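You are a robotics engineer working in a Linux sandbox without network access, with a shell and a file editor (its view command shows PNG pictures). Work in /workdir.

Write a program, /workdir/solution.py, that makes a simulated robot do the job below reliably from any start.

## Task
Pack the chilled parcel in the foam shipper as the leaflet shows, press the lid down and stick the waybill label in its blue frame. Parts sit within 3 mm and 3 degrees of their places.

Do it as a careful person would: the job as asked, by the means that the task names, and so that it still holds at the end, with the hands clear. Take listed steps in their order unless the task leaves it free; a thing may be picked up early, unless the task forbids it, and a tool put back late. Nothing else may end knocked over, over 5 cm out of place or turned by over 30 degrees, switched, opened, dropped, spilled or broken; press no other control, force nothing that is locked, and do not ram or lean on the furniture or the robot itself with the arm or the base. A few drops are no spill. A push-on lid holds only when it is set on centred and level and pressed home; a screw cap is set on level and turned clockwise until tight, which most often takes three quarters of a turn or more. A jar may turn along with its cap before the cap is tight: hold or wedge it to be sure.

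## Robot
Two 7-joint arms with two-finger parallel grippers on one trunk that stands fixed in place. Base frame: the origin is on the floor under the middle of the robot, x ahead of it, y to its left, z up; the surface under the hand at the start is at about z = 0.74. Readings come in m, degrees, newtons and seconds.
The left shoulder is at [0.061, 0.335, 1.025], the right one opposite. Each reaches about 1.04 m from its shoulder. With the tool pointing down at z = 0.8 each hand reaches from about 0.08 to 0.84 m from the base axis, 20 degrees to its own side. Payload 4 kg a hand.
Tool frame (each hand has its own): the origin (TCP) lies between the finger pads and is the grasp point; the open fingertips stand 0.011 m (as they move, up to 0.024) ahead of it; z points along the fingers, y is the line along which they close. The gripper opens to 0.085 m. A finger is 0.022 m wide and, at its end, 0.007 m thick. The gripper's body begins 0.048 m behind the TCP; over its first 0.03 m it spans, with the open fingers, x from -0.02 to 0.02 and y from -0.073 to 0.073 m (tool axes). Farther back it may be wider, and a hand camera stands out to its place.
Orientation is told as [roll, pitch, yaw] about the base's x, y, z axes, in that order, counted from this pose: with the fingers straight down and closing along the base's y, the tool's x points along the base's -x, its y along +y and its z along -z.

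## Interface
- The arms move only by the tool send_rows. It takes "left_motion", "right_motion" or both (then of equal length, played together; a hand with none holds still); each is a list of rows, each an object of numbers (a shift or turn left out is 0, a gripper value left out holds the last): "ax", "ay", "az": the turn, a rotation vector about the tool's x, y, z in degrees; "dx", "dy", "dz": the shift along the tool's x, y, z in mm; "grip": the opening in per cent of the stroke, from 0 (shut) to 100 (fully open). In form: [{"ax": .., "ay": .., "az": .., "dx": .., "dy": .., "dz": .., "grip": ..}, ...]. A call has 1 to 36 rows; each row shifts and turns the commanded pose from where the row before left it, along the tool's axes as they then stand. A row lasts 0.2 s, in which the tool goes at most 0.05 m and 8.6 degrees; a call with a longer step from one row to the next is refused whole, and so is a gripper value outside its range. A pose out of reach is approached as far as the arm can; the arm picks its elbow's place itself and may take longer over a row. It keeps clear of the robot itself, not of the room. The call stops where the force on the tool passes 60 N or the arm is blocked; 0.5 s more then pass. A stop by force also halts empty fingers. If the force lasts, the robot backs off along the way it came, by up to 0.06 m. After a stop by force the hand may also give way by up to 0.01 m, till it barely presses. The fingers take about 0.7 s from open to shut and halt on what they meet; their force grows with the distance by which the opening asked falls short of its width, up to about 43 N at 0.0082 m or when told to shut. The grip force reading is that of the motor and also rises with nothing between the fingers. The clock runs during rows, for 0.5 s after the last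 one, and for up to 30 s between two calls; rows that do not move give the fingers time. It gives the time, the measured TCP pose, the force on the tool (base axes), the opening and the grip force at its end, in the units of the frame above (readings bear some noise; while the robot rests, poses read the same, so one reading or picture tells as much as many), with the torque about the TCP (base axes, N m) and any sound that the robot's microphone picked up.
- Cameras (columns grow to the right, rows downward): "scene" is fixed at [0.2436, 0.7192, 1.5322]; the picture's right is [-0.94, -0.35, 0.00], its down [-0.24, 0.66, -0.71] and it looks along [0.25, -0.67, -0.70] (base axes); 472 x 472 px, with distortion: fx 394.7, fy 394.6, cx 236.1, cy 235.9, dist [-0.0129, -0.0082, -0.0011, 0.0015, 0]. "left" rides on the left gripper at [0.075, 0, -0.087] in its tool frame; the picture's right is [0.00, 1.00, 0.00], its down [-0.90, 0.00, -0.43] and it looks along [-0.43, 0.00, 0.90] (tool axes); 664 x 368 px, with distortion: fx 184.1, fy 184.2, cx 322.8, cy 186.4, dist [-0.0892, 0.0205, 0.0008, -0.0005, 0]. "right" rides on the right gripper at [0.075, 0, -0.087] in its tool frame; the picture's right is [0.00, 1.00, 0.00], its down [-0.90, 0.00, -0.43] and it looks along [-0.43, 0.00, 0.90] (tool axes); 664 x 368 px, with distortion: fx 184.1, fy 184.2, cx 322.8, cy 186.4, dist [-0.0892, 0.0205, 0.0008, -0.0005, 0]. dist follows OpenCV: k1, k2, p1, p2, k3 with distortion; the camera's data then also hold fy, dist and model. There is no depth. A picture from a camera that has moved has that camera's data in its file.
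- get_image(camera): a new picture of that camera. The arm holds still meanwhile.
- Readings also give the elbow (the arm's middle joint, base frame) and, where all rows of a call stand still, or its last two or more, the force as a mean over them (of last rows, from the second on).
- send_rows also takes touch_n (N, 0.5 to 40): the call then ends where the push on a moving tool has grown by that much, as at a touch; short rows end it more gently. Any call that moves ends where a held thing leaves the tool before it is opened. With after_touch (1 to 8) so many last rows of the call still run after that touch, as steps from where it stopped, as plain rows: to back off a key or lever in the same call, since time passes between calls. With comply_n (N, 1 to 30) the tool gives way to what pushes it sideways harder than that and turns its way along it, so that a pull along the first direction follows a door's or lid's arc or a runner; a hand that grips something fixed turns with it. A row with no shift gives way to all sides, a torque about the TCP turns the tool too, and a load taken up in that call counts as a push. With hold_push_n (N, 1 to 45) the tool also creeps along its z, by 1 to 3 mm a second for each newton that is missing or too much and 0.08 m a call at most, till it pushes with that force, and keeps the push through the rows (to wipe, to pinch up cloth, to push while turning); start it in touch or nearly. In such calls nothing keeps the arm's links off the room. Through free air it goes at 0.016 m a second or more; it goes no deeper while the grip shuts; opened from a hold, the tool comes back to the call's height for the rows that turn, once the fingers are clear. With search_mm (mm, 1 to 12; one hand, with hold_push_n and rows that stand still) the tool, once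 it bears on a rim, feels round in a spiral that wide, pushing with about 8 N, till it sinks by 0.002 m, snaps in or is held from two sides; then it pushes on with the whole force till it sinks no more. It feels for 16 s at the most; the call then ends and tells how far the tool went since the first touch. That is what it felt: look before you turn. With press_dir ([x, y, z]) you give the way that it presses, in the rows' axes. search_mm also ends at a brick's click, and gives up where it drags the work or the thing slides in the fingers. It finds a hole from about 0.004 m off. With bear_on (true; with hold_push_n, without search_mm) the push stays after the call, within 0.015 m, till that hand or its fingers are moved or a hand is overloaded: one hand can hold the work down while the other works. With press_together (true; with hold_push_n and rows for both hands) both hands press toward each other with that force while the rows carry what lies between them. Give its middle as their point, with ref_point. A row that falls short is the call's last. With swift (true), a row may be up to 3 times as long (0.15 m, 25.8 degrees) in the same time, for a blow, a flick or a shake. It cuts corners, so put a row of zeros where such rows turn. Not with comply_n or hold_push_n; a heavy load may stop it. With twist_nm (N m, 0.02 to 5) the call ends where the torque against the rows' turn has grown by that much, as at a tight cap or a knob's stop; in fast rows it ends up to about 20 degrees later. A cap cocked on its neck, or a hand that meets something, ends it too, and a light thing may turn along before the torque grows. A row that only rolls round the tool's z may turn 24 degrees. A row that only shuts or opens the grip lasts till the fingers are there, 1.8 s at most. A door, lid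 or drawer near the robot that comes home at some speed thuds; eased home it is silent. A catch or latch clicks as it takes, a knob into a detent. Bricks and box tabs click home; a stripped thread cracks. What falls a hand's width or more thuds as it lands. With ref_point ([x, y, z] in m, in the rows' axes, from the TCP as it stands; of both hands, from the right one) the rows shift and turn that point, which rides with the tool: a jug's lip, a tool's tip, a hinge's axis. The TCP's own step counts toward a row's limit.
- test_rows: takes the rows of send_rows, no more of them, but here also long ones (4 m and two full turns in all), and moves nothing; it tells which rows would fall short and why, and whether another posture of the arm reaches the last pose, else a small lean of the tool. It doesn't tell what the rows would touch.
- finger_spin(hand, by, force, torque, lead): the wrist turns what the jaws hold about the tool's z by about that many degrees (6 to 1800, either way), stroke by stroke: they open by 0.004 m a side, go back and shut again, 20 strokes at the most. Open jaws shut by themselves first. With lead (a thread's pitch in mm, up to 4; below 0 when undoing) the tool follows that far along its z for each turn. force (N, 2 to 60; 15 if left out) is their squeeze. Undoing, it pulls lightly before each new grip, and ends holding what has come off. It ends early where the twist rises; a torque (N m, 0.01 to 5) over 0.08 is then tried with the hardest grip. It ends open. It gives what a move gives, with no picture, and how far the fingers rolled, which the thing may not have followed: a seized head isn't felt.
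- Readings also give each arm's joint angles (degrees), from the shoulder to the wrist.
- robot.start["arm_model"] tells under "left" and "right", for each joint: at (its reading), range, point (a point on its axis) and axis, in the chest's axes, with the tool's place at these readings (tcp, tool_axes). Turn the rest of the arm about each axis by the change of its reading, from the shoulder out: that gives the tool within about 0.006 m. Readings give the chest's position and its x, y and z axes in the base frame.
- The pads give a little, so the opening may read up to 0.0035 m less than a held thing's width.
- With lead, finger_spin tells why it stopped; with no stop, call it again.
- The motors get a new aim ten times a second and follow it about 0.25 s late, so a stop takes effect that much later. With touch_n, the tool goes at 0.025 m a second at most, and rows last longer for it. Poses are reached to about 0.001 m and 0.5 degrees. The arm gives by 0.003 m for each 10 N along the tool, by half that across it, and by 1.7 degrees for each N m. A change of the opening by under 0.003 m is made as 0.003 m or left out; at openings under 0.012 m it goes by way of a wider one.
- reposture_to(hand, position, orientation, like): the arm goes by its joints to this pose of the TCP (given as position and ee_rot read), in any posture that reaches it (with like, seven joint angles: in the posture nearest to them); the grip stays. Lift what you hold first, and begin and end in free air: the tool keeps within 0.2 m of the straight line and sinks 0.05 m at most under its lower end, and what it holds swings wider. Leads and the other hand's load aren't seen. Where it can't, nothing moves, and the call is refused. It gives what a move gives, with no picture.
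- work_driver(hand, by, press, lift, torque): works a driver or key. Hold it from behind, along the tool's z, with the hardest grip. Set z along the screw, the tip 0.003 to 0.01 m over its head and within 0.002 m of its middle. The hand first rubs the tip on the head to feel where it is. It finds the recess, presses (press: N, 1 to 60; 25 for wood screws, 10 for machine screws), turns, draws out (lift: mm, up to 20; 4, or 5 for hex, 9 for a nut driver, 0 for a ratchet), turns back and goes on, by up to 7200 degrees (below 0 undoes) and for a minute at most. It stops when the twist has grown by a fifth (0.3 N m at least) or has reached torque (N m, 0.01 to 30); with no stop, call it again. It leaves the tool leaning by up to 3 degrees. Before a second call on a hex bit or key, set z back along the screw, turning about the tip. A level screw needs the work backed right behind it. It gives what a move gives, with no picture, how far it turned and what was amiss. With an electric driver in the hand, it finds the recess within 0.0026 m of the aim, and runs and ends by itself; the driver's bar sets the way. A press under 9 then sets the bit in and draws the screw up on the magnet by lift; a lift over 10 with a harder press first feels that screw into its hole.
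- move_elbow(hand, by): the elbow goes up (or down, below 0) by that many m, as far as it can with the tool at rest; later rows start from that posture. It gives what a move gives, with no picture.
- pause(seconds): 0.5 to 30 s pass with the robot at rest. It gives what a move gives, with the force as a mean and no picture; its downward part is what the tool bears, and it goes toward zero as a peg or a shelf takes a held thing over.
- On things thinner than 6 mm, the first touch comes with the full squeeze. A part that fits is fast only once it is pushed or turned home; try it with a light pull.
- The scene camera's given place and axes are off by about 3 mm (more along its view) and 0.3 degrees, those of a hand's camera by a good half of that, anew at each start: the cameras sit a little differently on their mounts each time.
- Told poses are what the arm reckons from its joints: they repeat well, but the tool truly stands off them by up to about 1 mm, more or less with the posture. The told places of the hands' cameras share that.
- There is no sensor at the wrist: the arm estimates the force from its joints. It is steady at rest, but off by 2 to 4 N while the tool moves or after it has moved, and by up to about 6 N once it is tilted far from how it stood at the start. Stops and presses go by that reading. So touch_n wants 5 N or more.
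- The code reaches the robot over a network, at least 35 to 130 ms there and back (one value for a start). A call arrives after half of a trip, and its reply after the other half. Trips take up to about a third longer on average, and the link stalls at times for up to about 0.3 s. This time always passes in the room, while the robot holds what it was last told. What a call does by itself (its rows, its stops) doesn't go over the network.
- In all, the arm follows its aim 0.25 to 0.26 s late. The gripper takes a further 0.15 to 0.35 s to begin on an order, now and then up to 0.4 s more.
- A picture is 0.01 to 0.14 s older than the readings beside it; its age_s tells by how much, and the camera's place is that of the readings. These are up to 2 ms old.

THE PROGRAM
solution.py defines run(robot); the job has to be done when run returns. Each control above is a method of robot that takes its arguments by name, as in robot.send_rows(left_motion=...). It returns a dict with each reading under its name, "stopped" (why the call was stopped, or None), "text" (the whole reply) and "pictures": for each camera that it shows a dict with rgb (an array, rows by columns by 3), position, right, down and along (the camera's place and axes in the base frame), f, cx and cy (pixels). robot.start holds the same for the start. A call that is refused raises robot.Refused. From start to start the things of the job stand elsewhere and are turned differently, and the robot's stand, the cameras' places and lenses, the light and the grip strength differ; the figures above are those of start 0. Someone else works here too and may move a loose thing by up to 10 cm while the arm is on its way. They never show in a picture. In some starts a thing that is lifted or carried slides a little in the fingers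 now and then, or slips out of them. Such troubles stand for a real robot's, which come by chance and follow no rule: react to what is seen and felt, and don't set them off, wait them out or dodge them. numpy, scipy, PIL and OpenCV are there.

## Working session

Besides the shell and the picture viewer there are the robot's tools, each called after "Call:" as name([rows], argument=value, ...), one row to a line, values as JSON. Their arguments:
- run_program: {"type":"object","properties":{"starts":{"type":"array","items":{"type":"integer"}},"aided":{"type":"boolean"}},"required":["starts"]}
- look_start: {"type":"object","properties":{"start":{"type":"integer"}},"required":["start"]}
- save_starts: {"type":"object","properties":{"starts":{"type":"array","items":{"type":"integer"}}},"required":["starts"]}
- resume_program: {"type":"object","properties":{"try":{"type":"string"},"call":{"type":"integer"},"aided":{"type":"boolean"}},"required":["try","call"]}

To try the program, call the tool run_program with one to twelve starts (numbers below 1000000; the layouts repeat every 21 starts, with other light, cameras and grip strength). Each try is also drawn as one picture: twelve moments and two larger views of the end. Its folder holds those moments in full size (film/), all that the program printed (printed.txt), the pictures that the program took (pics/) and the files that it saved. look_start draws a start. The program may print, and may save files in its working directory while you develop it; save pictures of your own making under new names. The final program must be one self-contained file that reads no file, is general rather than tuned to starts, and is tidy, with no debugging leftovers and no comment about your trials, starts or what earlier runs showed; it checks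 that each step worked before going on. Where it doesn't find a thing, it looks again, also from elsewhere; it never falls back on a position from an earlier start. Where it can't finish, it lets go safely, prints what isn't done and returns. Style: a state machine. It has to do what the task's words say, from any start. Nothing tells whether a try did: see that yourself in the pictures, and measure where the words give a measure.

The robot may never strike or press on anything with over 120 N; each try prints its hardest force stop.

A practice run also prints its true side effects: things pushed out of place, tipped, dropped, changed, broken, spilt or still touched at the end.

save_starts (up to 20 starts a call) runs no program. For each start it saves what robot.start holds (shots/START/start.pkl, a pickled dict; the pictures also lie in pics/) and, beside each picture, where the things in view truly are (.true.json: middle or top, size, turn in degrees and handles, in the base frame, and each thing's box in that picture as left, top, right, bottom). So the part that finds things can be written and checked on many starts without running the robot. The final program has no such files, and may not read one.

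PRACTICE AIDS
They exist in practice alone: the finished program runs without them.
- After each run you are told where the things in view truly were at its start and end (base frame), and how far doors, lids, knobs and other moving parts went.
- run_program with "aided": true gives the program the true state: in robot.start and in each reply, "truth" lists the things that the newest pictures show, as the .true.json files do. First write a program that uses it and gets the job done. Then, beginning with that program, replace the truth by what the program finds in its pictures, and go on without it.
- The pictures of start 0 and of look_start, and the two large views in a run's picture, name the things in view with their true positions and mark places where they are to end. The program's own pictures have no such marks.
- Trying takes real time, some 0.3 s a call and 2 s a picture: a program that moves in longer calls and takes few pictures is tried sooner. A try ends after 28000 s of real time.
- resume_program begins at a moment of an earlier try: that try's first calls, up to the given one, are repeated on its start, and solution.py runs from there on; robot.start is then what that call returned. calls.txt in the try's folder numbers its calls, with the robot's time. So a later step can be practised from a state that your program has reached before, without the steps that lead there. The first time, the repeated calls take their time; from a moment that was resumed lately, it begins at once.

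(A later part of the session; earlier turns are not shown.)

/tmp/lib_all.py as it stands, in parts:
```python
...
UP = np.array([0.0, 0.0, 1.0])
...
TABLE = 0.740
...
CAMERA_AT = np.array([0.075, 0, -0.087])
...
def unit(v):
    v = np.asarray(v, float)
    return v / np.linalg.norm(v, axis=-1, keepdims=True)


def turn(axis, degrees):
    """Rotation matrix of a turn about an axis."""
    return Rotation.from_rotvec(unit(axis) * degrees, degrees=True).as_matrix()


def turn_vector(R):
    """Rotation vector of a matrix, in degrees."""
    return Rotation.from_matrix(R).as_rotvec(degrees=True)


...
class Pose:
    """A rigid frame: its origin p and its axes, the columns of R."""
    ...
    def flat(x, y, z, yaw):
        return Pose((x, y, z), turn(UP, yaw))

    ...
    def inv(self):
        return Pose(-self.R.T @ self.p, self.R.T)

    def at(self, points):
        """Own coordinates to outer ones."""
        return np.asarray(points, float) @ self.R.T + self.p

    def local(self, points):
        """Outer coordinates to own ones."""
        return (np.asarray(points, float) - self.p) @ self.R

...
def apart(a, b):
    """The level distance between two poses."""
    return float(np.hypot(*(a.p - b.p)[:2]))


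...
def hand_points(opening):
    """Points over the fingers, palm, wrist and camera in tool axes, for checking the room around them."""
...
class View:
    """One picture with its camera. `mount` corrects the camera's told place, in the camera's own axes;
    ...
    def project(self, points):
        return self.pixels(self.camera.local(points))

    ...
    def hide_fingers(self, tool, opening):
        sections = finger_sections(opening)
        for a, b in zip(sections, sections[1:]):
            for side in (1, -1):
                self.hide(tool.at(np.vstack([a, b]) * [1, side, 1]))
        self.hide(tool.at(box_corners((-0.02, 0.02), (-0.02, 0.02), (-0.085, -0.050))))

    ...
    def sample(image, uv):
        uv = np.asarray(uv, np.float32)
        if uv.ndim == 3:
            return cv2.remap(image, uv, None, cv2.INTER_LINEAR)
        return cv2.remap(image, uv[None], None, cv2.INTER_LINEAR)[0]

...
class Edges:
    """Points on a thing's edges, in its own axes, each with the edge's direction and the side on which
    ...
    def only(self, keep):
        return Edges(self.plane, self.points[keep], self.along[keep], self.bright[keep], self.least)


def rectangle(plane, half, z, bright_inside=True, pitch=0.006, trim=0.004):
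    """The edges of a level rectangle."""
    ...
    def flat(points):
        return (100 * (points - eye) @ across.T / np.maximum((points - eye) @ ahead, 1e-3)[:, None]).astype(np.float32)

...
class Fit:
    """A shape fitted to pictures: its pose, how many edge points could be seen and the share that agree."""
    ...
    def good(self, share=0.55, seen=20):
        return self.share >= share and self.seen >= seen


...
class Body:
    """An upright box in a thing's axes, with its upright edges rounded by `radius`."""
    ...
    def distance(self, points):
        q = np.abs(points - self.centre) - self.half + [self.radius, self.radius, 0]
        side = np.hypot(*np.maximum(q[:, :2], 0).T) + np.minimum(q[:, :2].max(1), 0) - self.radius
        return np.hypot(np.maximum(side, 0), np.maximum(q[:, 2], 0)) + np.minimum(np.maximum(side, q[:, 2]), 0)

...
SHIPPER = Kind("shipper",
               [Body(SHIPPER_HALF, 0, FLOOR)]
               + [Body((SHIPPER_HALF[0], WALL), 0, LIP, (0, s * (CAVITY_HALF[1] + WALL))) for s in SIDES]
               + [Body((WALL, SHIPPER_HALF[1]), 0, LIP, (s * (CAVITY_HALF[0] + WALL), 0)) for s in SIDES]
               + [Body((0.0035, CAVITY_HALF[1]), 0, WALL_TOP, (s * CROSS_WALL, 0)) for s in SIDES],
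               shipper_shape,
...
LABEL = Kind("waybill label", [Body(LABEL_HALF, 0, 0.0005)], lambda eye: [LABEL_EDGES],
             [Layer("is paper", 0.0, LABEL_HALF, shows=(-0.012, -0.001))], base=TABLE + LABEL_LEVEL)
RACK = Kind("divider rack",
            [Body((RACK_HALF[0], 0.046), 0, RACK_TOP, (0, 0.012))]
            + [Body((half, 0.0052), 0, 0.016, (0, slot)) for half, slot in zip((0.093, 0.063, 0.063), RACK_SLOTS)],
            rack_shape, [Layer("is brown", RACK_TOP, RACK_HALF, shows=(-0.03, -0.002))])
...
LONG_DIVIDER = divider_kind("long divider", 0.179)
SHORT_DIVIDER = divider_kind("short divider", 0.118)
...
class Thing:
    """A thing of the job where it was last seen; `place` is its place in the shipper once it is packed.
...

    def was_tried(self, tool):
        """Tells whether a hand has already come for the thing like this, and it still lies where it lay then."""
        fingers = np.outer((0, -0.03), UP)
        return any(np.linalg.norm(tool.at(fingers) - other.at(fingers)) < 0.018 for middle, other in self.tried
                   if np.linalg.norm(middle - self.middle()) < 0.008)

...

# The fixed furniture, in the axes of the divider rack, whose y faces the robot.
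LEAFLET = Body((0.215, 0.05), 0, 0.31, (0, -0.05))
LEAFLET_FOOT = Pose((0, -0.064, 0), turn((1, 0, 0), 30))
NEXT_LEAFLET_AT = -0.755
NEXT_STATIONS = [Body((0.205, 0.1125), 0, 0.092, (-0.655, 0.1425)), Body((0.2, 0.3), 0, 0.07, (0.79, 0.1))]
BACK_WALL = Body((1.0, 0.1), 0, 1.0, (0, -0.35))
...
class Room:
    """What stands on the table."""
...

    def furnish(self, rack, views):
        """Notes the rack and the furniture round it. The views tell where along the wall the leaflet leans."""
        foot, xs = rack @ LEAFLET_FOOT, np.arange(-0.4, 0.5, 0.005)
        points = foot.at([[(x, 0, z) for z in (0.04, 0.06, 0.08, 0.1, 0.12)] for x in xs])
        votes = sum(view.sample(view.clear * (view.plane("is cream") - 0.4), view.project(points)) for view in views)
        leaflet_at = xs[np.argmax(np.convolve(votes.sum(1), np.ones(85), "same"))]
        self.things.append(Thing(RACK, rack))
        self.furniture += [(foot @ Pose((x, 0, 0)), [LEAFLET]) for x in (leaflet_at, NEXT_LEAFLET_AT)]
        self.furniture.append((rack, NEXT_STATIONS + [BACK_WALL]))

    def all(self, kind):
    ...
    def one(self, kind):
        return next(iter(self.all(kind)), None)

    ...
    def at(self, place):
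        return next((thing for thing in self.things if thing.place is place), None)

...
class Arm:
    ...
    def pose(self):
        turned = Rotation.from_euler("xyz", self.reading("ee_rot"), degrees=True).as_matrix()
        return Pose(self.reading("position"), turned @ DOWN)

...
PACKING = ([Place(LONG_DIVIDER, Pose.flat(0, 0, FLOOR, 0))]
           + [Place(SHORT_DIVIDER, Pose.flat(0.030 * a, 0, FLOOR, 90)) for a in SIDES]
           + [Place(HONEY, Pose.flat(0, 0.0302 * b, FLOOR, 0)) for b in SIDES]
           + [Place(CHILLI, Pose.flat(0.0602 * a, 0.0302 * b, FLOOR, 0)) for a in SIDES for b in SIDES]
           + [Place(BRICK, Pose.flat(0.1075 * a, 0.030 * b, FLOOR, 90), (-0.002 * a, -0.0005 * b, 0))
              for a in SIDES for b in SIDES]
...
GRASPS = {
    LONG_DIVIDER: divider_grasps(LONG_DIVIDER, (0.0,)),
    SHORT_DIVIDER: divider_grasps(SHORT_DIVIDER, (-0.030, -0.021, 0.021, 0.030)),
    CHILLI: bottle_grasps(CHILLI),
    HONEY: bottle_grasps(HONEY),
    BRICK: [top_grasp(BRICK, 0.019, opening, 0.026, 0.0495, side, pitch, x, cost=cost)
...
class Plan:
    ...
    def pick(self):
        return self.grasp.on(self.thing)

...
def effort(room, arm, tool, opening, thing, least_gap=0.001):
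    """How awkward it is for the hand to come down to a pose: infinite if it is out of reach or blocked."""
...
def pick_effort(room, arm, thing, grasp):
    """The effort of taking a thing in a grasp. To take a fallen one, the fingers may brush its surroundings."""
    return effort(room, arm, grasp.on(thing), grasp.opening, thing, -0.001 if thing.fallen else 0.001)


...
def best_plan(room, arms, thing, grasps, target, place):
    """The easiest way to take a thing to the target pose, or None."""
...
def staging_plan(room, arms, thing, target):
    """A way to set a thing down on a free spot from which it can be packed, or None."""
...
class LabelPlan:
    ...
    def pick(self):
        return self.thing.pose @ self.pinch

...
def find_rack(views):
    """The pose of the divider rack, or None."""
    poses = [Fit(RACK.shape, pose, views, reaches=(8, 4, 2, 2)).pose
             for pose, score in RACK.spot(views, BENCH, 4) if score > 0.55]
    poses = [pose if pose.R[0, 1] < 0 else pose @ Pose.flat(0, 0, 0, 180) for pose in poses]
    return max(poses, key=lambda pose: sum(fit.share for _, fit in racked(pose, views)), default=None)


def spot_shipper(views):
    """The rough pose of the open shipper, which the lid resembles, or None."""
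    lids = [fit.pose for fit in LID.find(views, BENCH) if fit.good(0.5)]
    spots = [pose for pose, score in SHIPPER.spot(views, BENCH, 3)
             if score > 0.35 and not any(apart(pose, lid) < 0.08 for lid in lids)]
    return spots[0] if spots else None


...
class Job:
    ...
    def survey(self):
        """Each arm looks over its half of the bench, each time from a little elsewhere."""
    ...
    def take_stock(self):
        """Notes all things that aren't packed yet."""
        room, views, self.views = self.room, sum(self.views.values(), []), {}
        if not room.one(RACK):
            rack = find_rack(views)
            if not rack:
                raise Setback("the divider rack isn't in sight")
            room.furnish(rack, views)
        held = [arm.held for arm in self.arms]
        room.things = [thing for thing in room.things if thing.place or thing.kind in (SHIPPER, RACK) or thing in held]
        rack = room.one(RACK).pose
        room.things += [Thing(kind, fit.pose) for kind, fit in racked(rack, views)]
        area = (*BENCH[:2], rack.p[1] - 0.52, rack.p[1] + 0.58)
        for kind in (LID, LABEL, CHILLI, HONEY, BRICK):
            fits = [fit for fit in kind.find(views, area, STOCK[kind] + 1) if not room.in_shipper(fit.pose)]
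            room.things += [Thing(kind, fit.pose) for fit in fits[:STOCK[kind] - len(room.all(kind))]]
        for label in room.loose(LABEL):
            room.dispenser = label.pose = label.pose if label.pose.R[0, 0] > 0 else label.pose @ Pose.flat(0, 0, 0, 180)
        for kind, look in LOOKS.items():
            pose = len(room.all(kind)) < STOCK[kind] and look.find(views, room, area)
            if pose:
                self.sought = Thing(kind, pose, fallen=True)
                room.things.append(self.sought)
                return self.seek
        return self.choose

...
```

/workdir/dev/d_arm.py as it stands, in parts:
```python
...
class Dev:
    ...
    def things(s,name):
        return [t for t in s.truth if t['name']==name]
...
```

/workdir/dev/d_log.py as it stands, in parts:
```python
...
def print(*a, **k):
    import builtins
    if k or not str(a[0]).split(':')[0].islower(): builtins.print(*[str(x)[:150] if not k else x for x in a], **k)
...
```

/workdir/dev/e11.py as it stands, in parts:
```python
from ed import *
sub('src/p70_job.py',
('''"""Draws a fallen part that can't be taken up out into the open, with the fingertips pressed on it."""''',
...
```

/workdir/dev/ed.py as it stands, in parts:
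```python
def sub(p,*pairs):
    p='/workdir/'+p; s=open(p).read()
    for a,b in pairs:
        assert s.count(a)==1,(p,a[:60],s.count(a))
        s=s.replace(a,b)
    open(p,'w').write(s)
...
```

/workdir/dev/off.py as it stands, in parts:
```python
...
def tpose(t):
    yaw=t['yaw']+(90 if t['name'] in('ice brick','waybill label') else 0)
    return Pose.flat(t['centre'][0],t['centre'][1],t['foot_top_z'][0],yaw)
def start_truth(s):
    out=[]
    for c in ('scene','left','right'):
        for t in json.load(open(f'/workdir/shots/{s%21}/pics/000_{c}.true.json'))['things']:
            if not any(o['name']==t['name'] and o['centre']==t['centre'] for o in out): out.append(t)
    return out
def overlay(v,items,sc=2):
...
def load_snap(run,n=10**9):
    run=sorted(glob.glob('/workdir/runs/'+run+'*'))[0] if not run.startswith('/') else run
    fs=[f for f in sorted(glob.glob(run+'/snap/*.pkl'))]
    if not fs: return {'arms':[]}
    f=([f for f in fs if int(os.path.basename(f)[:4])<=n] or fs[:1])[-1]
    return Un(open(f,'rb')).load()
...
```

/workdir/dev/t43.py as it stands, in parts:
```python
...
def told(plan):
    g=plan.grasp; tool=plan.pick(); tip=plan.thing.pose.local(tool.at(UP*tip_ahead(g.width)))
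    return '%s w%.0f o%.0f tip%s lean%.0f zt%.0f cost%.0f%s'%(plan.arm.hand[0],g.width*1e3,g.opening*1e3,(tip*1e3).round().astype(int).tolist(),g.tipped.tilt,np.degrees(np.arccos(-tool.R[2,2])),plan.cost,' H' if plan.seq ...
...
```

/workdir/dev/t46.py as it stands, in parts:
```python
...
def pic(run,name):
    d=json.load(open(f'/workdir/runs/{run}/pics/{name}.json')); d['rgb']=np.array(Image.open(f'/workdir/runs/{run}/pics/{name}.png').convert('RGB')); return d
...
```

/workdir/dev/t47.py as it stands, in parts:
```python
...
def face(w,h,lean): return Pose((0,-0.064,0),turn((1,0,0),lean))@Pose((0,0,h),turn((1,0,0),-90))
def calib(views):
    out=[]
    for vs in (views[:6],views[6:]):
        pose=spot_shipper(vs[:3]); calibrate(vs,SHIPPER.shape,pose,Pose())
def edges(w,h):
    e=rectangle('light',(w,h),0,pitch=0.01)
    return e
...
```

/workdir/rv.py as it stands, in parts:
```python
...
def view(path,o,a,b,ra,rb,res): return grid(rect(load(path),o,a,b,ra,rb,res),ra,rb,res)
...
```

View /workdir/v/leaf.png

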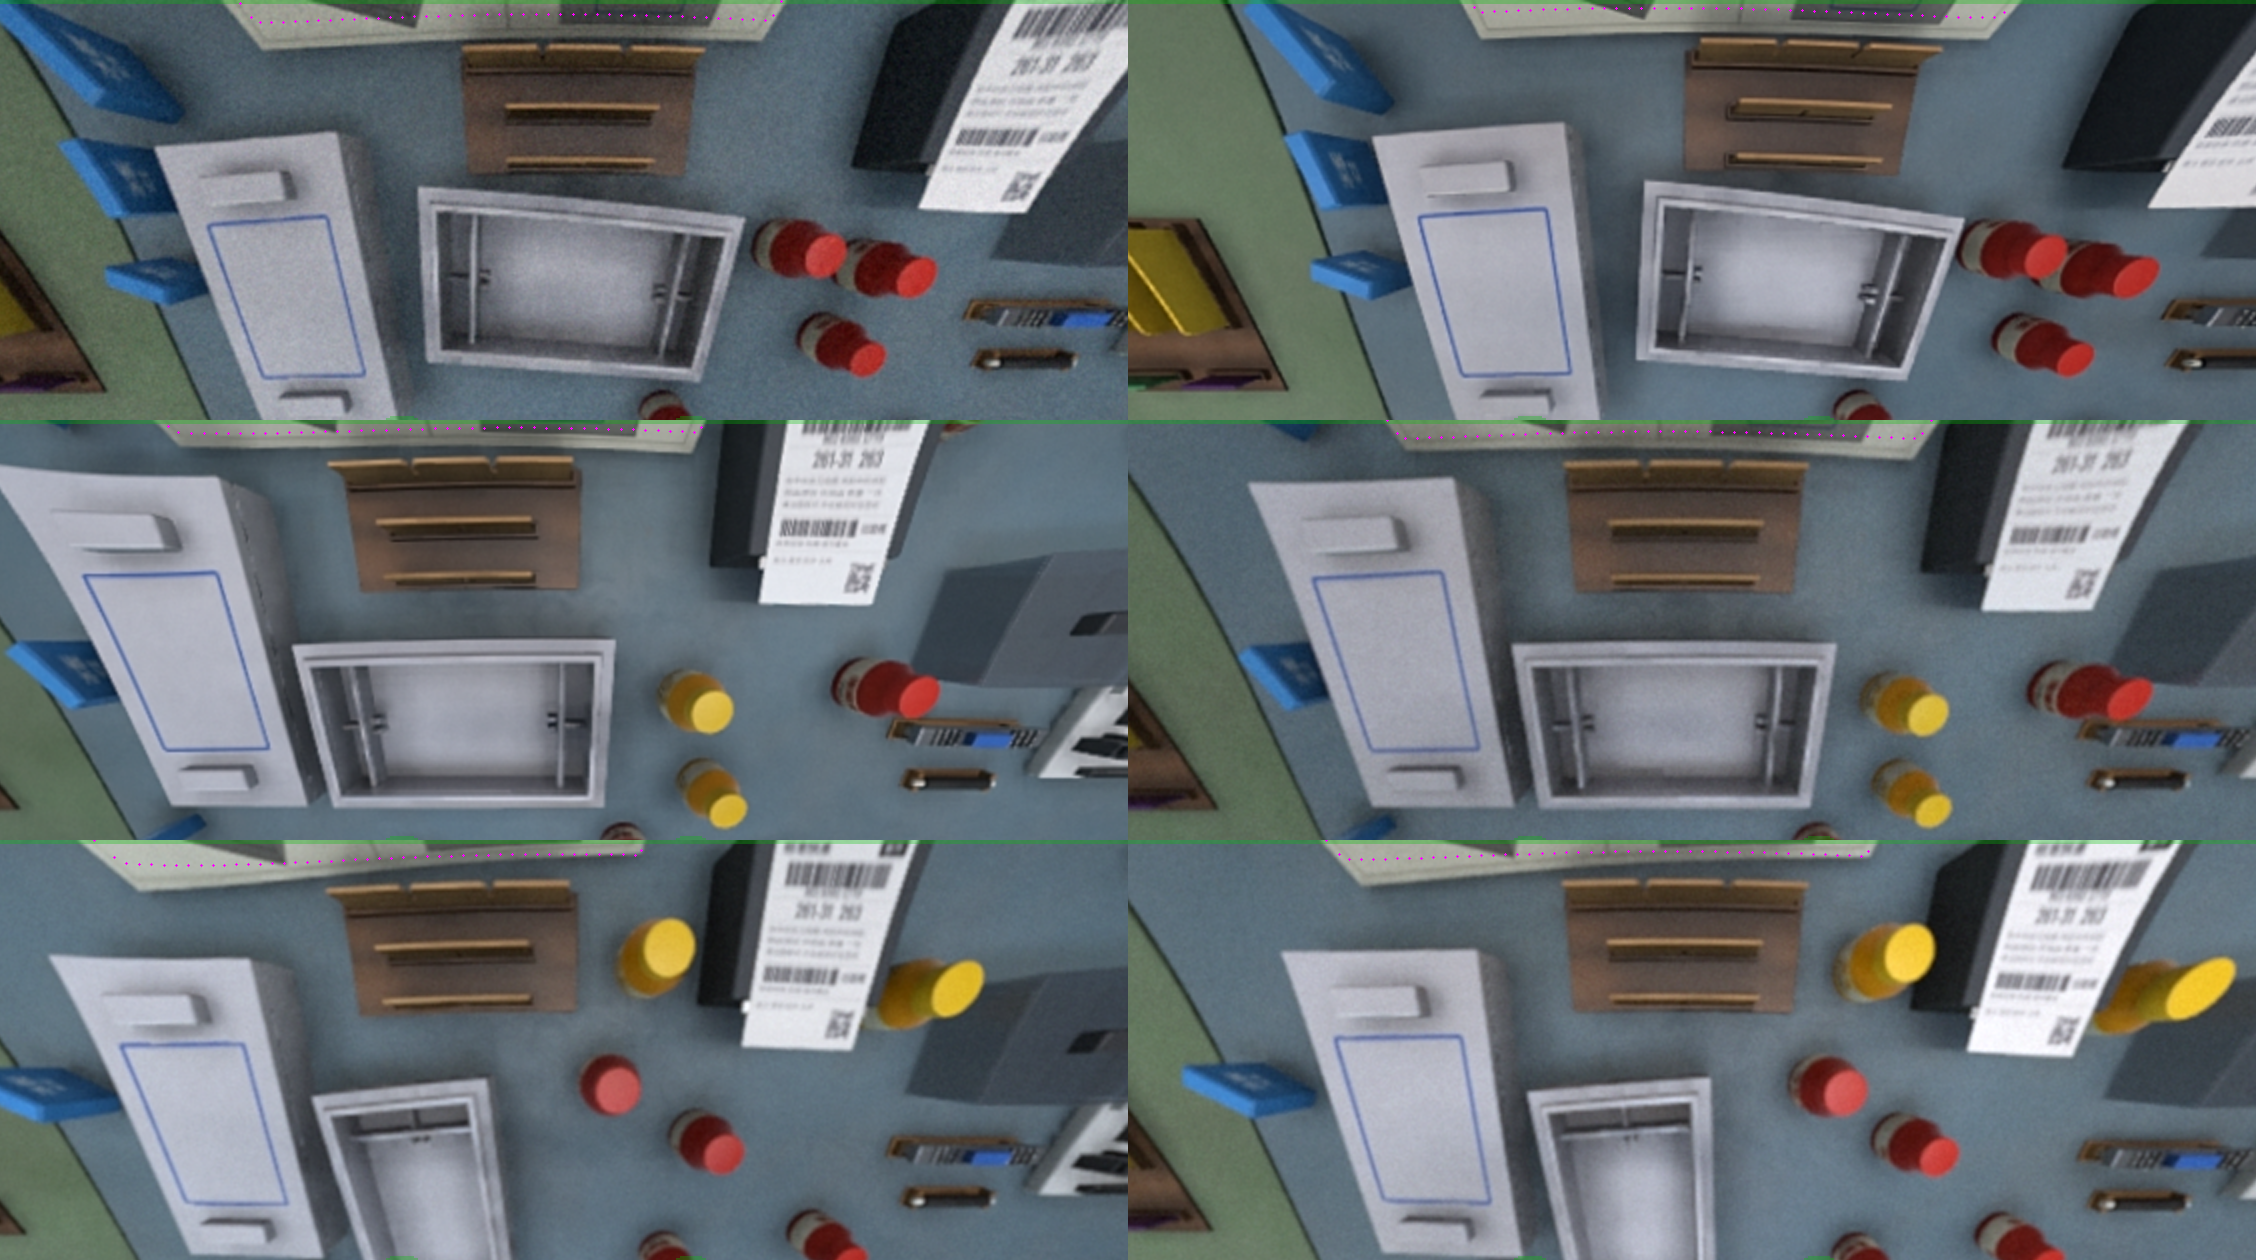

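```bash
cd /workdir && cat > dev/t49.py <<'E'
from t47 import *
def ray(v,u):
    xy=cv2.undistortPoints(np.array([[u]],float),np.array([[v.focal[0],0,v.centre[0]],[0,v.focal[1],v.centre[1]],[0,0,1]]),v.dist)[0,0]
    return unit(v.camera.R@np.r_[xy,1])
def on(v,u,z=TABLE):
    d=ray(v,u); return v.camera.p+d*(z-v.camera.p[2])/d[2]
if __name__=='__main__':
    run='081_start97'
    views,gains=survey(run); calib(views); mount=views[8].told.inv()@views[8].camera; print(mount.p,turn_vector(mount.R))
    rack=find_rack(views); print(rack.p,rack.yaw)
    v=views[2]; print(v.camera.p,on(v,(362/2-.5,49/2-.5)),on(v,(865/2-.5,40/2-.5)))
    v=views[8]; print(v.camera.p,on(v,((1483-1128+100)/2-.5,38/2-.5)),on(v,((1989-1128+100)/2-.5,38/2-.5)))
    v=View(pic(run,'613_left'),mount); print(v.camera.p,on(v,(396/1.5-.5,265/1.5-.5)),on(v,(800/1.5-.5,289/1.5-.5)))
    v=View(pic(run,'616_left'),mount); print(v.camera.p,on(v,((1542-996)/1.5-.5,265/1.5-.5)),on(v,((1940-996)/1.5-.5,291/1.5-.5)))
    v=View(pic(run,'619_left'),mount); print(v.camera.p,on(v,((660)/1.5-.5,(818-552)/1.5-.5)))
E
cd dev && python3 t49.py
```

```text
[0.0007 0.0005 0.0002] [-0.1897  0.0339 -0.1601]
[ 0.7372 -0.0694  0.74  ] 89.88898291969645
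[ 0.6583 -0.042   1.1192] [0.7845 0.2005 0.74  ] [ 0.7876 -0.228   0.74  ]
[0.6555 0.039  1.116 ] [0.7845 0.1992 0.74  ] [ 0.7882 -0.2259  0.74  ]
[0.7982 0.1164 1.0135] [0.8075 0.2073 0.74  ] [ 0.786 -0.223  0.74 ]
[0.7793 0.2645 1.0136] [0.8084 0.2051 0.74  ] [ 0.7859 -0.2223  0.74  ]
[0.7977 0.3805 1.0146] [0.8082 0.2026 0.74  ]
```

```bash
cd /workdir && cat > dev/t50.py <<'E'
from t49 import *
CAM=Pose(R=np.column_stack([(0,1,0),(-0.9,0,-0.43),(-0.43,0,0.9)])/np.array([1,.9974,.9974]),p=CAMERA_AT)
def early(run,views,gains,upto):
    mounts={'right':views[0].told.inv()@views[0].camera,'left':views[8].told.inv()@views[8].camera}
    out=[]
    for f in sorted(glob.glob(f'/workdir/runs/{run}/pics/*.json')):
        n=os.path.basename(f)[:-5]; k,h=n.split('_')
        if 0<int(k)<upto:
            v=View(pic(run,n),mounts[h],gains[h]); v.hide_fingers(v.told@CAM.inv(),0.085); v.hide_fingers(v.told@CAM.inv(),0.03); v.name=n; out.append(v)
    return out
def board(w,h,lean,top=False):
    E=rectangle('light',(w,h/2),0,pitch=0.008,trim=0.006)
    if not top: E=E.only(E.points[:,1]>-h/2+1e-4)
    P=Pose(R=turn((1,0,0),lean))@Pose((0,0,h/2),turn((1,0,0),-90))
    return Edges('light',P.at(E.points),E.along@P.R.T,E.bright@P.R.T,6.0)
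if __name__=='__main__':
  for run in sys.argv[1:]:
    views,gains=survey(run); calib(views)
    rack=find_rack(views); room=Room(); room.furnish(rack,views)
    x0=(rack@LEAFLET_FOOT).local(room.furniture[1][0].p)[0]
    vs=early(run,views,gains,125)
    E=board(0.212,0.3,30)
    f=max((Fit(lambda e:[E],rack@Pose.flat(x0,-0.049,0,a),vs,reaches=(8,5,3,2)) for a in (0,-4,4)),key=lambda f:f.share)
    best=[]
    for w in (0.208,0.21,0.212,0.214,0.216):
        for lean in (20,25,30,35,40):
            Ew=board(w,0.3,lean); g=Fit(lambda e:[Ew],f.pose,vs,reaches=(4,2)); best.append((round(g.share,2),w,lean))
    f0=max((Fit(lambda e:[E],rack@Pose.flat(x0,-0.049,0,a),views,reaches=(8,5,3,2)) for a in (0,)),key=lambda f:f.share)
    print(run,'x0 %.3f'%x0,rack.local(f.pose.p)[:2].round(4),'yaw %.1f'%(f.pose.yaw-rack.yaw),'share %.2f n%d'%(f.share,f.seen),sorted(best)[::-1][:3],'| survey only',(1000*f.pose.local(f0.pose.p)[:2]).round(1),'%.1f %.2f'%(f0.pose.yaw-f.pose.yaw,f0.share),flush=True)
E
cd dev && python3 t50.py $(cd ../runs; ls -d 081_*)
```

```text
081_start100 x0 0.030 [ 0.0312 -0.0517] yaw 0.3 share 0.57 n857 [(0.56, 0.212, 30), (0.55, 0.214, 30), (0.53, 0.216, 30)] | survey only [0.2 1.9] 0.3 0.58
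081_start101 x0 0.020 [ 0.0204 -0.0538] yaw -0.9 share 0.62 n604 [(0.67, 0.21, 30), (0.64, 0.21, 35), (0.63, 0.214, 35)] | survey only [-0.9  0.7] 0.0 0.55
081_start102 x0 0.110 [ 0.1112 -0.0585] yaw -0.3 share 0.55 n700 [(0.55, 0.212, 30), (0.51, 0.21, 30), (0.5, 0.216, 30)] | survey only [0.5 0.2] -0.2 0.71
081_start103 x0 -0.015 [-0.0105 -0.0525] yaw -1.2 share 0.53 n501 [(0.54, 0.214, 30), (0.54, 0.21, 25), (0.53, 0.212, 30)] | survey only [-0.2 -0.7] -0.2 0.42
081_start105 x0 0.050 [ 0.0494 -0.0585] yaw 0.4 share 0.59 n588 [(0.59, 0.212, 30), (0.54, 0.214, 30), (0.54, 0.21, 25)] | survey only [0.6 0.5] -0.2 0.63
081_start106 x0 0.050 [ 0.0568 -0.0504] yaw -4.8 share 0.14 n759 [(0.17, 0.212, 40), (0.17, 0.21, 40), (0.17, 0.21, 25)] | survey only [-1.2 -8. ] 2.6 0.24
081_start107 x0 0.045 [ 0.0517 -0.0463] yaw -5.0 share 0.14 n971 [(0.18, 0.208, 25), (0.15, 0.214, 30), (0.15, 0.212, 30)] | survey only [ -4.3 -10.6] 3.5 0.19
081_start108 x0 0.065 [ 0.0612 -0.0566] yaw 2.1 share 0.47 n766 [(0.46, 0.212, 30), (0.46, 0.21, 30), (0.44, 0.21, 25)] | survey only [1.7 2.5] -1.1 0.50
081_start20 x0 0.030 [ 0.0302 -0.0518] yaw 1.5 share 0.65 n600 [(0.65, 0.212, 30), (0.62, 0.21, 25), (0.61, 0.214, 35)] | survey only [-0.2 -0.1] -0.0 0.51
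081_start97 x0 0.055 [ 0.0572 -0.0486] yaw 0.6 share 0.62 n618 [(0.61, 0.214, 30), (0.61, 0.212, 30), (0.58, 0.21, 25)] | survey only [0.1 0.6] 0.0 0.62
081_start98 x0 0.145 [ 0.1412 -0.0623] yaw 1.1 share 0.41 n471 [(0.51, 0.212, 30), (0.48, 0.21, 30), (0.47, 0.214, 30)] | survey only [ 6.7 18. ] -1.2 0.26
081_start99 x0 0.050 [ 0.0502 -0.0581] yaw -1.4 share 0.25 n615 [(0.27, 0.212, 30), (0.27, 0.21, 30), (0.24, 0.214, 35)] | survey only [-1.  -1.7] 0.5 0.32
```

```bash
cd /workdir && cat > dev/t51.py <<'E'
from t50 import *
def board2(plane,w=0.212,h=0.3,lean=30,least=6.0):
    E=board(w,h,lean); E.plane=plane; E.least=least; return E
ims=[]
for run in sys.argv[1:]:
    try:
        views,gains=survey(run); calib(views)
    except Exception as e: print(run,'failed'); continue
    rack=find_rack(views); room=Room(); room.furnish(rack,views)
    x0=(rack@LEAFLET_FOOT).local(room.furniture[1][0].p)[0]
    s=''
    for plane in ('light','tan'):
        E=board2(plane,least=6 if plane=='light' else 3)
        t0=time.time()
        fs=[Fit(lambda e:[E],rack@Pose.flat(x0,y,0,0),views,reaches=(8,5,3,2)) for y in (-0.045,-0.06,-0.075)]
        f=max(fs,key=lambda f:f.share)
        s+=' | %s %s yaw %.1f n%d %s'%(plane,(1000*rack.local(f.pose.p)[:2]).round(1),f.pose.yaw-rack.yaw,f.seen,[round(f.share,2) for f in fs])
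        if plane=='light': ims.append(np.hstack([overlay(v,[(lambda e:[E],f.pose)],2)[:110,200:1128] for v in (views[2],views[8])]))
    print(run,'x0 %.0f'%(1000*x0),s,flush=True)
cv2.imwrite('/workdir/v/leaf.png',np.vstack(ims))
E
cd dev && python3 t51.py $(cd ../runs; ls -d 081_*)
```

```text
081_start100 x0 30  | light [ 31.3 -49.8] yaw 0.5 n459 [0.58, 0.38, 0.27] | tan [ 31.2 -49.6] yaw 0.6 n459 [0.58, 0.34, 0.19]
081_start101 x0 20  | light [ 19.5 -53.1] yaw -0.8 n444 [0.55, 0.55, 0.26] | tan [ 22.3 -52.9] yaw -0.8 n444 [0.54, 0.54, 0.19]
081_start102 x0 110  | light [111.7 -58.2] yaw -0.5 n408 [0.18, 0.71, 0.26] | tan [111.7 -58. ] yaw -0.5 n409 [0.24, 0.73, 0.73]
081_start103 x0 -15  | light [-10.7 -53.2] yaw -1.4 n318 [0.42, 0.41, 0.24] | tan [-10.5 -51.8] yaw -1.4 n319 [0.48, 0.29, 0.29]
081_start105 x0 50  | light [ 50.  -57.9] yaw 0.2 n430 [0.19, 0.63, 0.32] | tan [ 50.2 -57.4] yaw 0.1 n429 [0.19, 0.59, 0.19]
081_start106 x0 50  | light [ 50.9 -66.6] yaw 0.4 n400 [0.22, 0.65, 0.67] | tan [ 51.9 -66.3] yaw 0.2 n400 [0.17, 0.61, 0.6]
081_start107 x0 45  | light [ 42.1 -63.4] yaw 0.6 n441 [0.16, 0.56, 0.39] | tan [ 42.4 -63.1] yaw 0.6 n440 [0.1, 0.52, 0.28]
081_start108 x0 65  | light [ 59.6 -56.2] yaw 2.1 n425 [0.22, 0.53, 0.17] | tan [ 60.9 -55.7] yaw 2.2 n427 [0.42, 0.5, 0.09]
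081_start20 x0 30  | light [ 29.9 -51.9] yaw 1.4 n312 [0.5, 0.46, 0.39] | tan [ 30.2 -50.7] yaw 1.2 n314 [0.54, 0.26, 0.2]
081_start97 x0 55  | light [ 57.3 -48.1] yaw 0.6 n447 [0.62, 0.34, 0.41] | tan [ 57.2 -48.1] yaw 0.6 n447 [0.63, 0.61, 0.3]
081_start98 x0 145  | light [143.4 -65.3] yaw -0.5 n271 [0.25, 0.55, 0.54] | tan [143.3 -63. ] yaw -0.3 n273 [0.17, 0.5, 0.49]
081_start99 x0 50  | light [ 44.  -63.8] yaw 0.7 n443 [0.18, 0.64, 0.38] | tan [ 45.4 -63.4] yaw 0.7 n443 [0.17, 0.57, 0.46]
```

View /workdir/v/leaf.png

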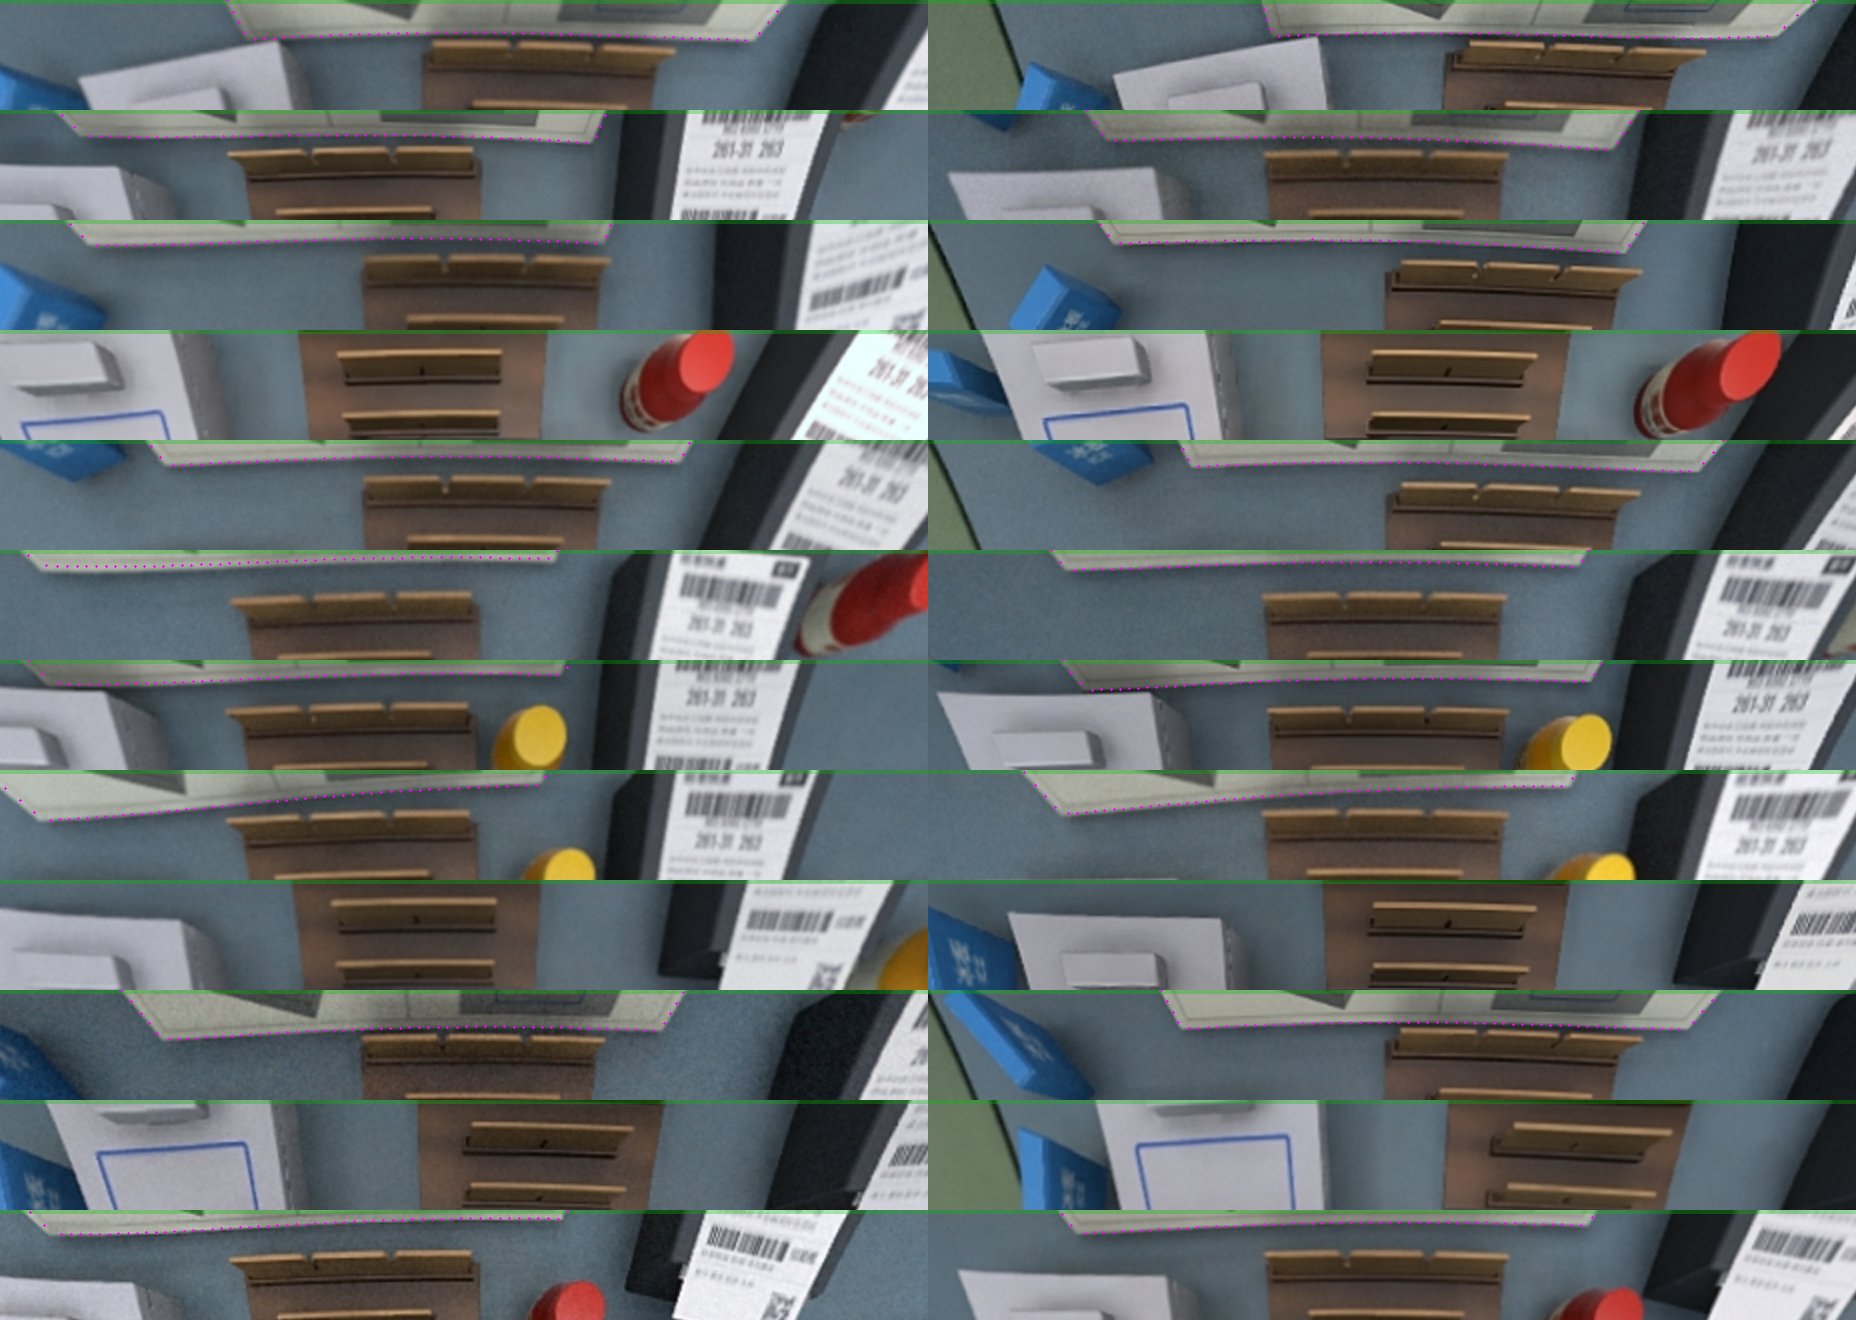

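```bash
cd /workdir && cat dev/ed.py && grep -n "LEAFLET" src/*.py && sed -n 205,220p src/p69_fallen.py && sed -n 308,316p src/p69_fallen.py && cat src/p00_head.py
```

```text
def sub(p,*pairs):
    p='/workdir/'+p; s=open(p).read()
    for a,b in pairs:
        assert s.count(a)==1,(p,a[:60],s.count(a))
        s=s.replace(a,b)
    open(p,'w').write(s)
def cut(p,a,b,new):
    p='/workdir/'+p; s=open(p).read(); i=s.index(a); j=s.index(b,i) if b else len(s)
    open(p,'w').write(s[:i]+new+s[j:])
src/p45_room.py:34:LEAFLET = Body((0.215, 0.05), 0, 0.31, (0, -0.05))
src/p45_room.py:35:LEAFLET_FOOT = Pose((0, -0.064, 0), turn((1, 0, 0), 30))
src/p45_room.py:36:NEXT_LEAFLET_AT = -0.755
src/p45_room.py:52:        foot, xs = rack @ LEAFLET_FOOT, np.arange(-0.4, 0.5, 0.005)
src/p45_room.py:57:        self.furniture += [(foot @ Pose((x, 0, 0)), [LEAFLET]) for x in (leaflet_at, NEXT_LEAFLET_AT)]


def clear_pinches(room, thing):
    """The pinches of a fallen part that haven't failed, and in which the fingers shut on nothing else.
    As they shut, they may scrape along the table."""
    cards = [other.pose.at(LOOKS[other.kind].points + LOOKS[other.kind].middle)
             for other in room.things if other.kind in DIVIDERS and other is not thing]
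    for grasp in pinches(thing):
        tool, faces = grasp.on(thing), jaw_faces(grasp.opening)
        gaps = room.gaps(tool.at(hand_points(max(grasp.width - 0.006, 0))), thing, 0.001)
        if (gaps[0] > -0.003 and gaps[1:].min() > -0.0016 and not thing.was_tried(tool)
                and all((tool.local(card) @ faces[:, :3].T + faces[:, 3]).max(1).min() > 0.003 for card in cards)):
            yield grasp


def hands_apart(held, taken):
    shifts, options = sorted(free_shifts(room, thing), key=first), []
    for cost, spot, way in drag_spots(room, thing):
        ways = [(more, shift + 0.01 * way) for more, shift in shifts if unit(shift) @ way >= 0.98 * way.any()][:40]
        for side, pitch in itertools.product(range(0, 360, 30), (0, 7, 25, 45)):
            pad = fingertips(spot, hand_axes(thing.pose.yaw + side, pitch))
            if not thing.was_tried(pad) and room.gaps(pad.at(hand_points(0.0)), thing, 0.001).min() > -0.001:
                options += [(cost + more + pitch / 8, pad, shift) for more, shift in ways]
    plans = []
    for cost, pad, shift in sorted(options, key=first):
"""Pack the chilled parcel: dividers, bottles, ice bricks, lid and waybill label."""
import collections
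import contextlib
import copy
import functools
import itertools
import operator

import cv2
import numpy as np
from scipy import ndimage, optimize, spatial
from scipy.spatial.transform import Rotation

UP = np.array([0.0, 0.0, 1.0])
HANDS, SIDES = ("left", "right"), (-1, 1)
first = operator.itemgetter(0)
```

```bash
cd /workdir/dev && python3 - <<'E'
from ed import *
sub('src/p45_room.py',
('''    def was_tried(self, tool):
        """Tells whether a hand has already come for the thing like this, and it still lies where it lay then."""
        fingers = np.outer((0, -0.03), UP)
        return any(''','''    def tries(self, tool):
        """How often a hand has already come for the thing like this, while it lay where it lies."""
        fingers = np.outer((0, -0.03), UP)
        return sum('''),
('''# The fixed furniture, in the axes of the divider rack, whose y faces the robot.
LEAFLET = Body((0.215, 0.05), 0, 0.31, (0, -0.05))
LEAFLET_FOOT = Pose((0, -0.064, 0), turn((1, 0, 0), 30))
NEXT_LEAFLET_AT = -0.755
''','''# The leaflet, in the axes of its face.
LEAFLET = Body((0.214, 0.155), -0.1, 0.002)
LEAFLET_EDGES = rectangle("light", (0.212, 0.155), 0.0, pitch=0.008, trim=0.006)
# The furniture, in the axes of the divider rack, whose y faces the robot. The leaflets lean at about LEAFLET_FACE.
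LEAFLET_FACE = Pose((0, -0.058, 0), turn((1, 0, 0), -60)) @ Pose((0, -0.155, 0))
NEXT_LEAFLET_AT = -0.755
'''),
('''        """Notes the rack and the furniture round it. The views tell where along the wall the leaflet leans."""
        foot, xs = rack @ LEAFLET_FOOT, np.arange(-0.4, 0.5, 0.005)
        points = foot.at([[(x, 0, z) for z in (0.04, 0.06, 0.08, 0.1, 0.12)] for x in xs])
        votes = sum(view.sample(view.clear * (view.plane("is cream") - 0.4), view.project(points)) for view in views)
        leaflet_at = xs[np.argmax(np.convolve(votes.sum(1), np.ones(85), "same"))]
        self.things.append(Thing(RACK, rack))
        self.furniture += [(foot @ Pose((x, 0, 0)), [LEAFLET]) for x in (leaflet_at, NEXT_LEAFLET_AT)]
        self.furniture.append((rack, NEXT_STATIONS + [BACK_WALL]))
''','''        """Notes the rack, the leaflet and the furniture round them."""
        self.things.append(Thing(RACK, rack))
        self.furniture += [(leaflet, [LEAFLET]), (rack @ Pose((NEXT_LEAFLET_AT, 0, 0)) @ LEAFLET_FACE, [LEAFLET]),
                           (rack, NEXT_STATIONS + [BACK_WALL])]
'''),
('def furnish(self, rack, views):','def furnish(self, rack, leaflet):'))
sub('src/p68_find.py',
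('''def spot_shipper(views):''','''def find_leaflet(rack, views):
    """The pose of the leaflet, which leans somewhere behind the rack: roughly by its colour, then by its edges."""
    xs = np.arange(-0.4, 0.5, 0.005)
    points = (rack @ LEAFLET_FACE).at([[(x, y, 0) for y in np.linspace(0.035, 0.115, 5)] for x in xs])
    votes = sum(view.sample(view.clear * (view.plane("is cream") - 0.4), view.project(points)) for view in views)
    x = xs[np.argmax(np.convolve(votes.sum(1), np.ones(85), "same"))]
    guesses = [rack @ Pose((x, y, 0)) @ LEAFLET_FACE for y in (0.012, 0.002, -0.008, -0.018)]
    fit = max((Fit(lambda eye: [LEAFLET_EDGES], guess, views, reaches=(8, 5, 3, 2)) for guess in guesses),
              key=lambda fit: fit.share)
    return fit.pose if fit.good(0.3) else guesses[0]


def spot_shipper(views):'''))
sub('src/p70_job.py',('room.furnish(rack, views)','room.furnish(rack, find_leaflet(rack, views))'))
sub('src/p69_fallen.py',('not thing.was_tried(tool)','not thing.tries(tool)'),('not thing.was_tried(pad)','not thing.tries(pad)'))
sub('src/p60_plan.py',('''    """The effort of taking a thing in a grasp. To take a fallen one, the fingers may brush its surroundings."""
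    return effort(room, arm, grasp.on(thing), grasp.opening, thing, -0.001 if thing.fallen else 0.001)
''','''    """The effort of taking a thing in a grasp, which grows with each try of the like.
    To take a fallen one, the fingers may brush its surroundings."""
    tool = grasp.on(thing)
    return 10 * thing.tries(tool) + effort(room, arm, tool, grasp.opening, thing, -0.001 if thing.fallen else 0.001)
'''))
E
cat > t52.py <<'E'
from t50 import *
import lib_all
base=load_snap('072_start76',100)
for run in sys.argv[1:]:
    try:
        views,gains=survey(run); calib(views)
    except Exception as e: print(run,'failed'); continue
    rack=find_rack(views); t0=time.time(); leaf=find_leaflet(rack,views); dt=time.time()-t0
    f=Fit(lambda e:[LEAFLET_EDGES],leaf,views,reaches=(2,))
    foot=rack.local(leaf.at((0,0.155,0)))
    room=Room(); room.furnish(rack,leaf); arms=base['arms']
    s=int(run.split('start')[1])
    K=dict(KINDS); K.update({'long divider':LONG_DIVIDER,'short divider':SHORT_DIVIDER})
    try: T=start_truth(s)
    except Exception: T=[]
    for t in T:
        if t['name'] in K: room.things.append(Thing(K[t['name']],tpose(t)))
    out=''
    if T:
        room.dispenser=room.one(LABEL).pose if room.one(LABEL) else None
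        for place in PACKING[:-1]:
            sh=room.one(SHIPPER).pose; target=sh@place.pose
            loose=sorted(room.loose(place.kind),key=lambda th:apart(th.pose,sh))
            if not loose: out+=' (unseen)'; continue
            p=next(filter(None,(best_plan(room,arms,th,GRASPS[th.kind],target,place) for th in loose)),None); st=''
            if not p: p=next(filter(None,(staging_plan(room,arms,th,target) for th in loose)),None); st='STAGE '
            if not p: out+=' NONE:'+place.kind.name; continue
            gap=LEAFLET.distance(leaf.local(p.pick().at(hand_points(p.grasp.opening)))).min()
            if gap<0.03 or st: out+=' | %s%s gap %.0f pitch %d x %.0f cost %.0f'%(st,place.kind.name[:5],1000*gap,round(np.degrees(np.arcsin(p.grasp.tool.R[2,0]))),1000*p.grasp.tool.p[0],p.cost)
            p.thing.pose,p.thing.place=target,place
    print(run,(1000*foot).round(1),'yaw %.1f share %.2f %.1fs'%(leaf.yaw-rack.yaw,f.share,dt),out,flush=True)
E
cd ../runs; ls -d 07[0-2]_* | tr '\n' ' '; cd ../dev; python3 t52.py $(cd ../runs; ls -d 081_*)
```

```text
070_start12 070_start55 070_start58 070_start61 070_start63 070_start67 070_start68 070_start69 070_start70 070_start71 070_start72 070_start73 071_start63 072_start74 072_start75 072_start76 072_start77 072_start78 072_start79 072_start80 072_start81 072_start82 072_start84 072_start85 072_start86 081_start100 [ 31.4 -49.8   0. ] yaw 0.5 share 0.59 0.1s  | long  gap 14 pitch 12 x 2 cost 2
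081_start101 [ 19.5 -53.1   0. ] yaw -0.8 share 0.55 0.1s  | long  gap 18 pitch 12 x -2 cost 3
081_start102 [111.8 -58.2   0. ] yaw -0.5 share 0.70 0.1s  | long  gap 20 pitch 12 x 2 cost 3
081_start103 [-10.7 -53.2   0. ] yaw -1.4 share 0.42 0.1s  | long  gap 25 pitch 24 x 6 cost 14
081_start105 [ 50.  -57.9   0. ] yaw 0.2 share 0.63 0.1s  | long  gap 22 pitch 12 x 2 cost 3 | STAGE ice b gap 21 pitch 30 x -0 cost 4
081_start106 [ 50.8 -66.7   0. ] yaw 0.4 share 0.68 0.1s  | long  gap 29 pitch 12 x -2 cost 3 | ice b gap 12 pitch 30 x -8 cost 13
081_start107 [ 42.  -63.4   0. ] yaw 0.6 share 0.56 0.1s  | long  gap 27 pitch 12 x -2 cost 3
081_start108 [ 59.6 -56.1   0. ] yaw 2.1 share 0.53 0.1s  | long  gap 21 pitch 12 x -2 cost 3
081_start20 [ 31.  -61.3   0. ] yaw 0.5 share 0.50 0.1s 
081_start97 [ 57.3 -48.    0. ] yaw 0.6 share 0.64 0.1s  | long  gap 15 pitch 12 x 2 cost 3 NONE:ice brick
081_start98 [142.9 -64.6   0. ] yaw -0.2 share 0.55 0.1s  | long  gap 27 pitch 12 x 2 cost 4
081_start99 [ 44.  -63.8   0. ] yaw 0.7 share 0.66 0.1s  | long  gap 28 pitch 12 x -2 cost 3
```

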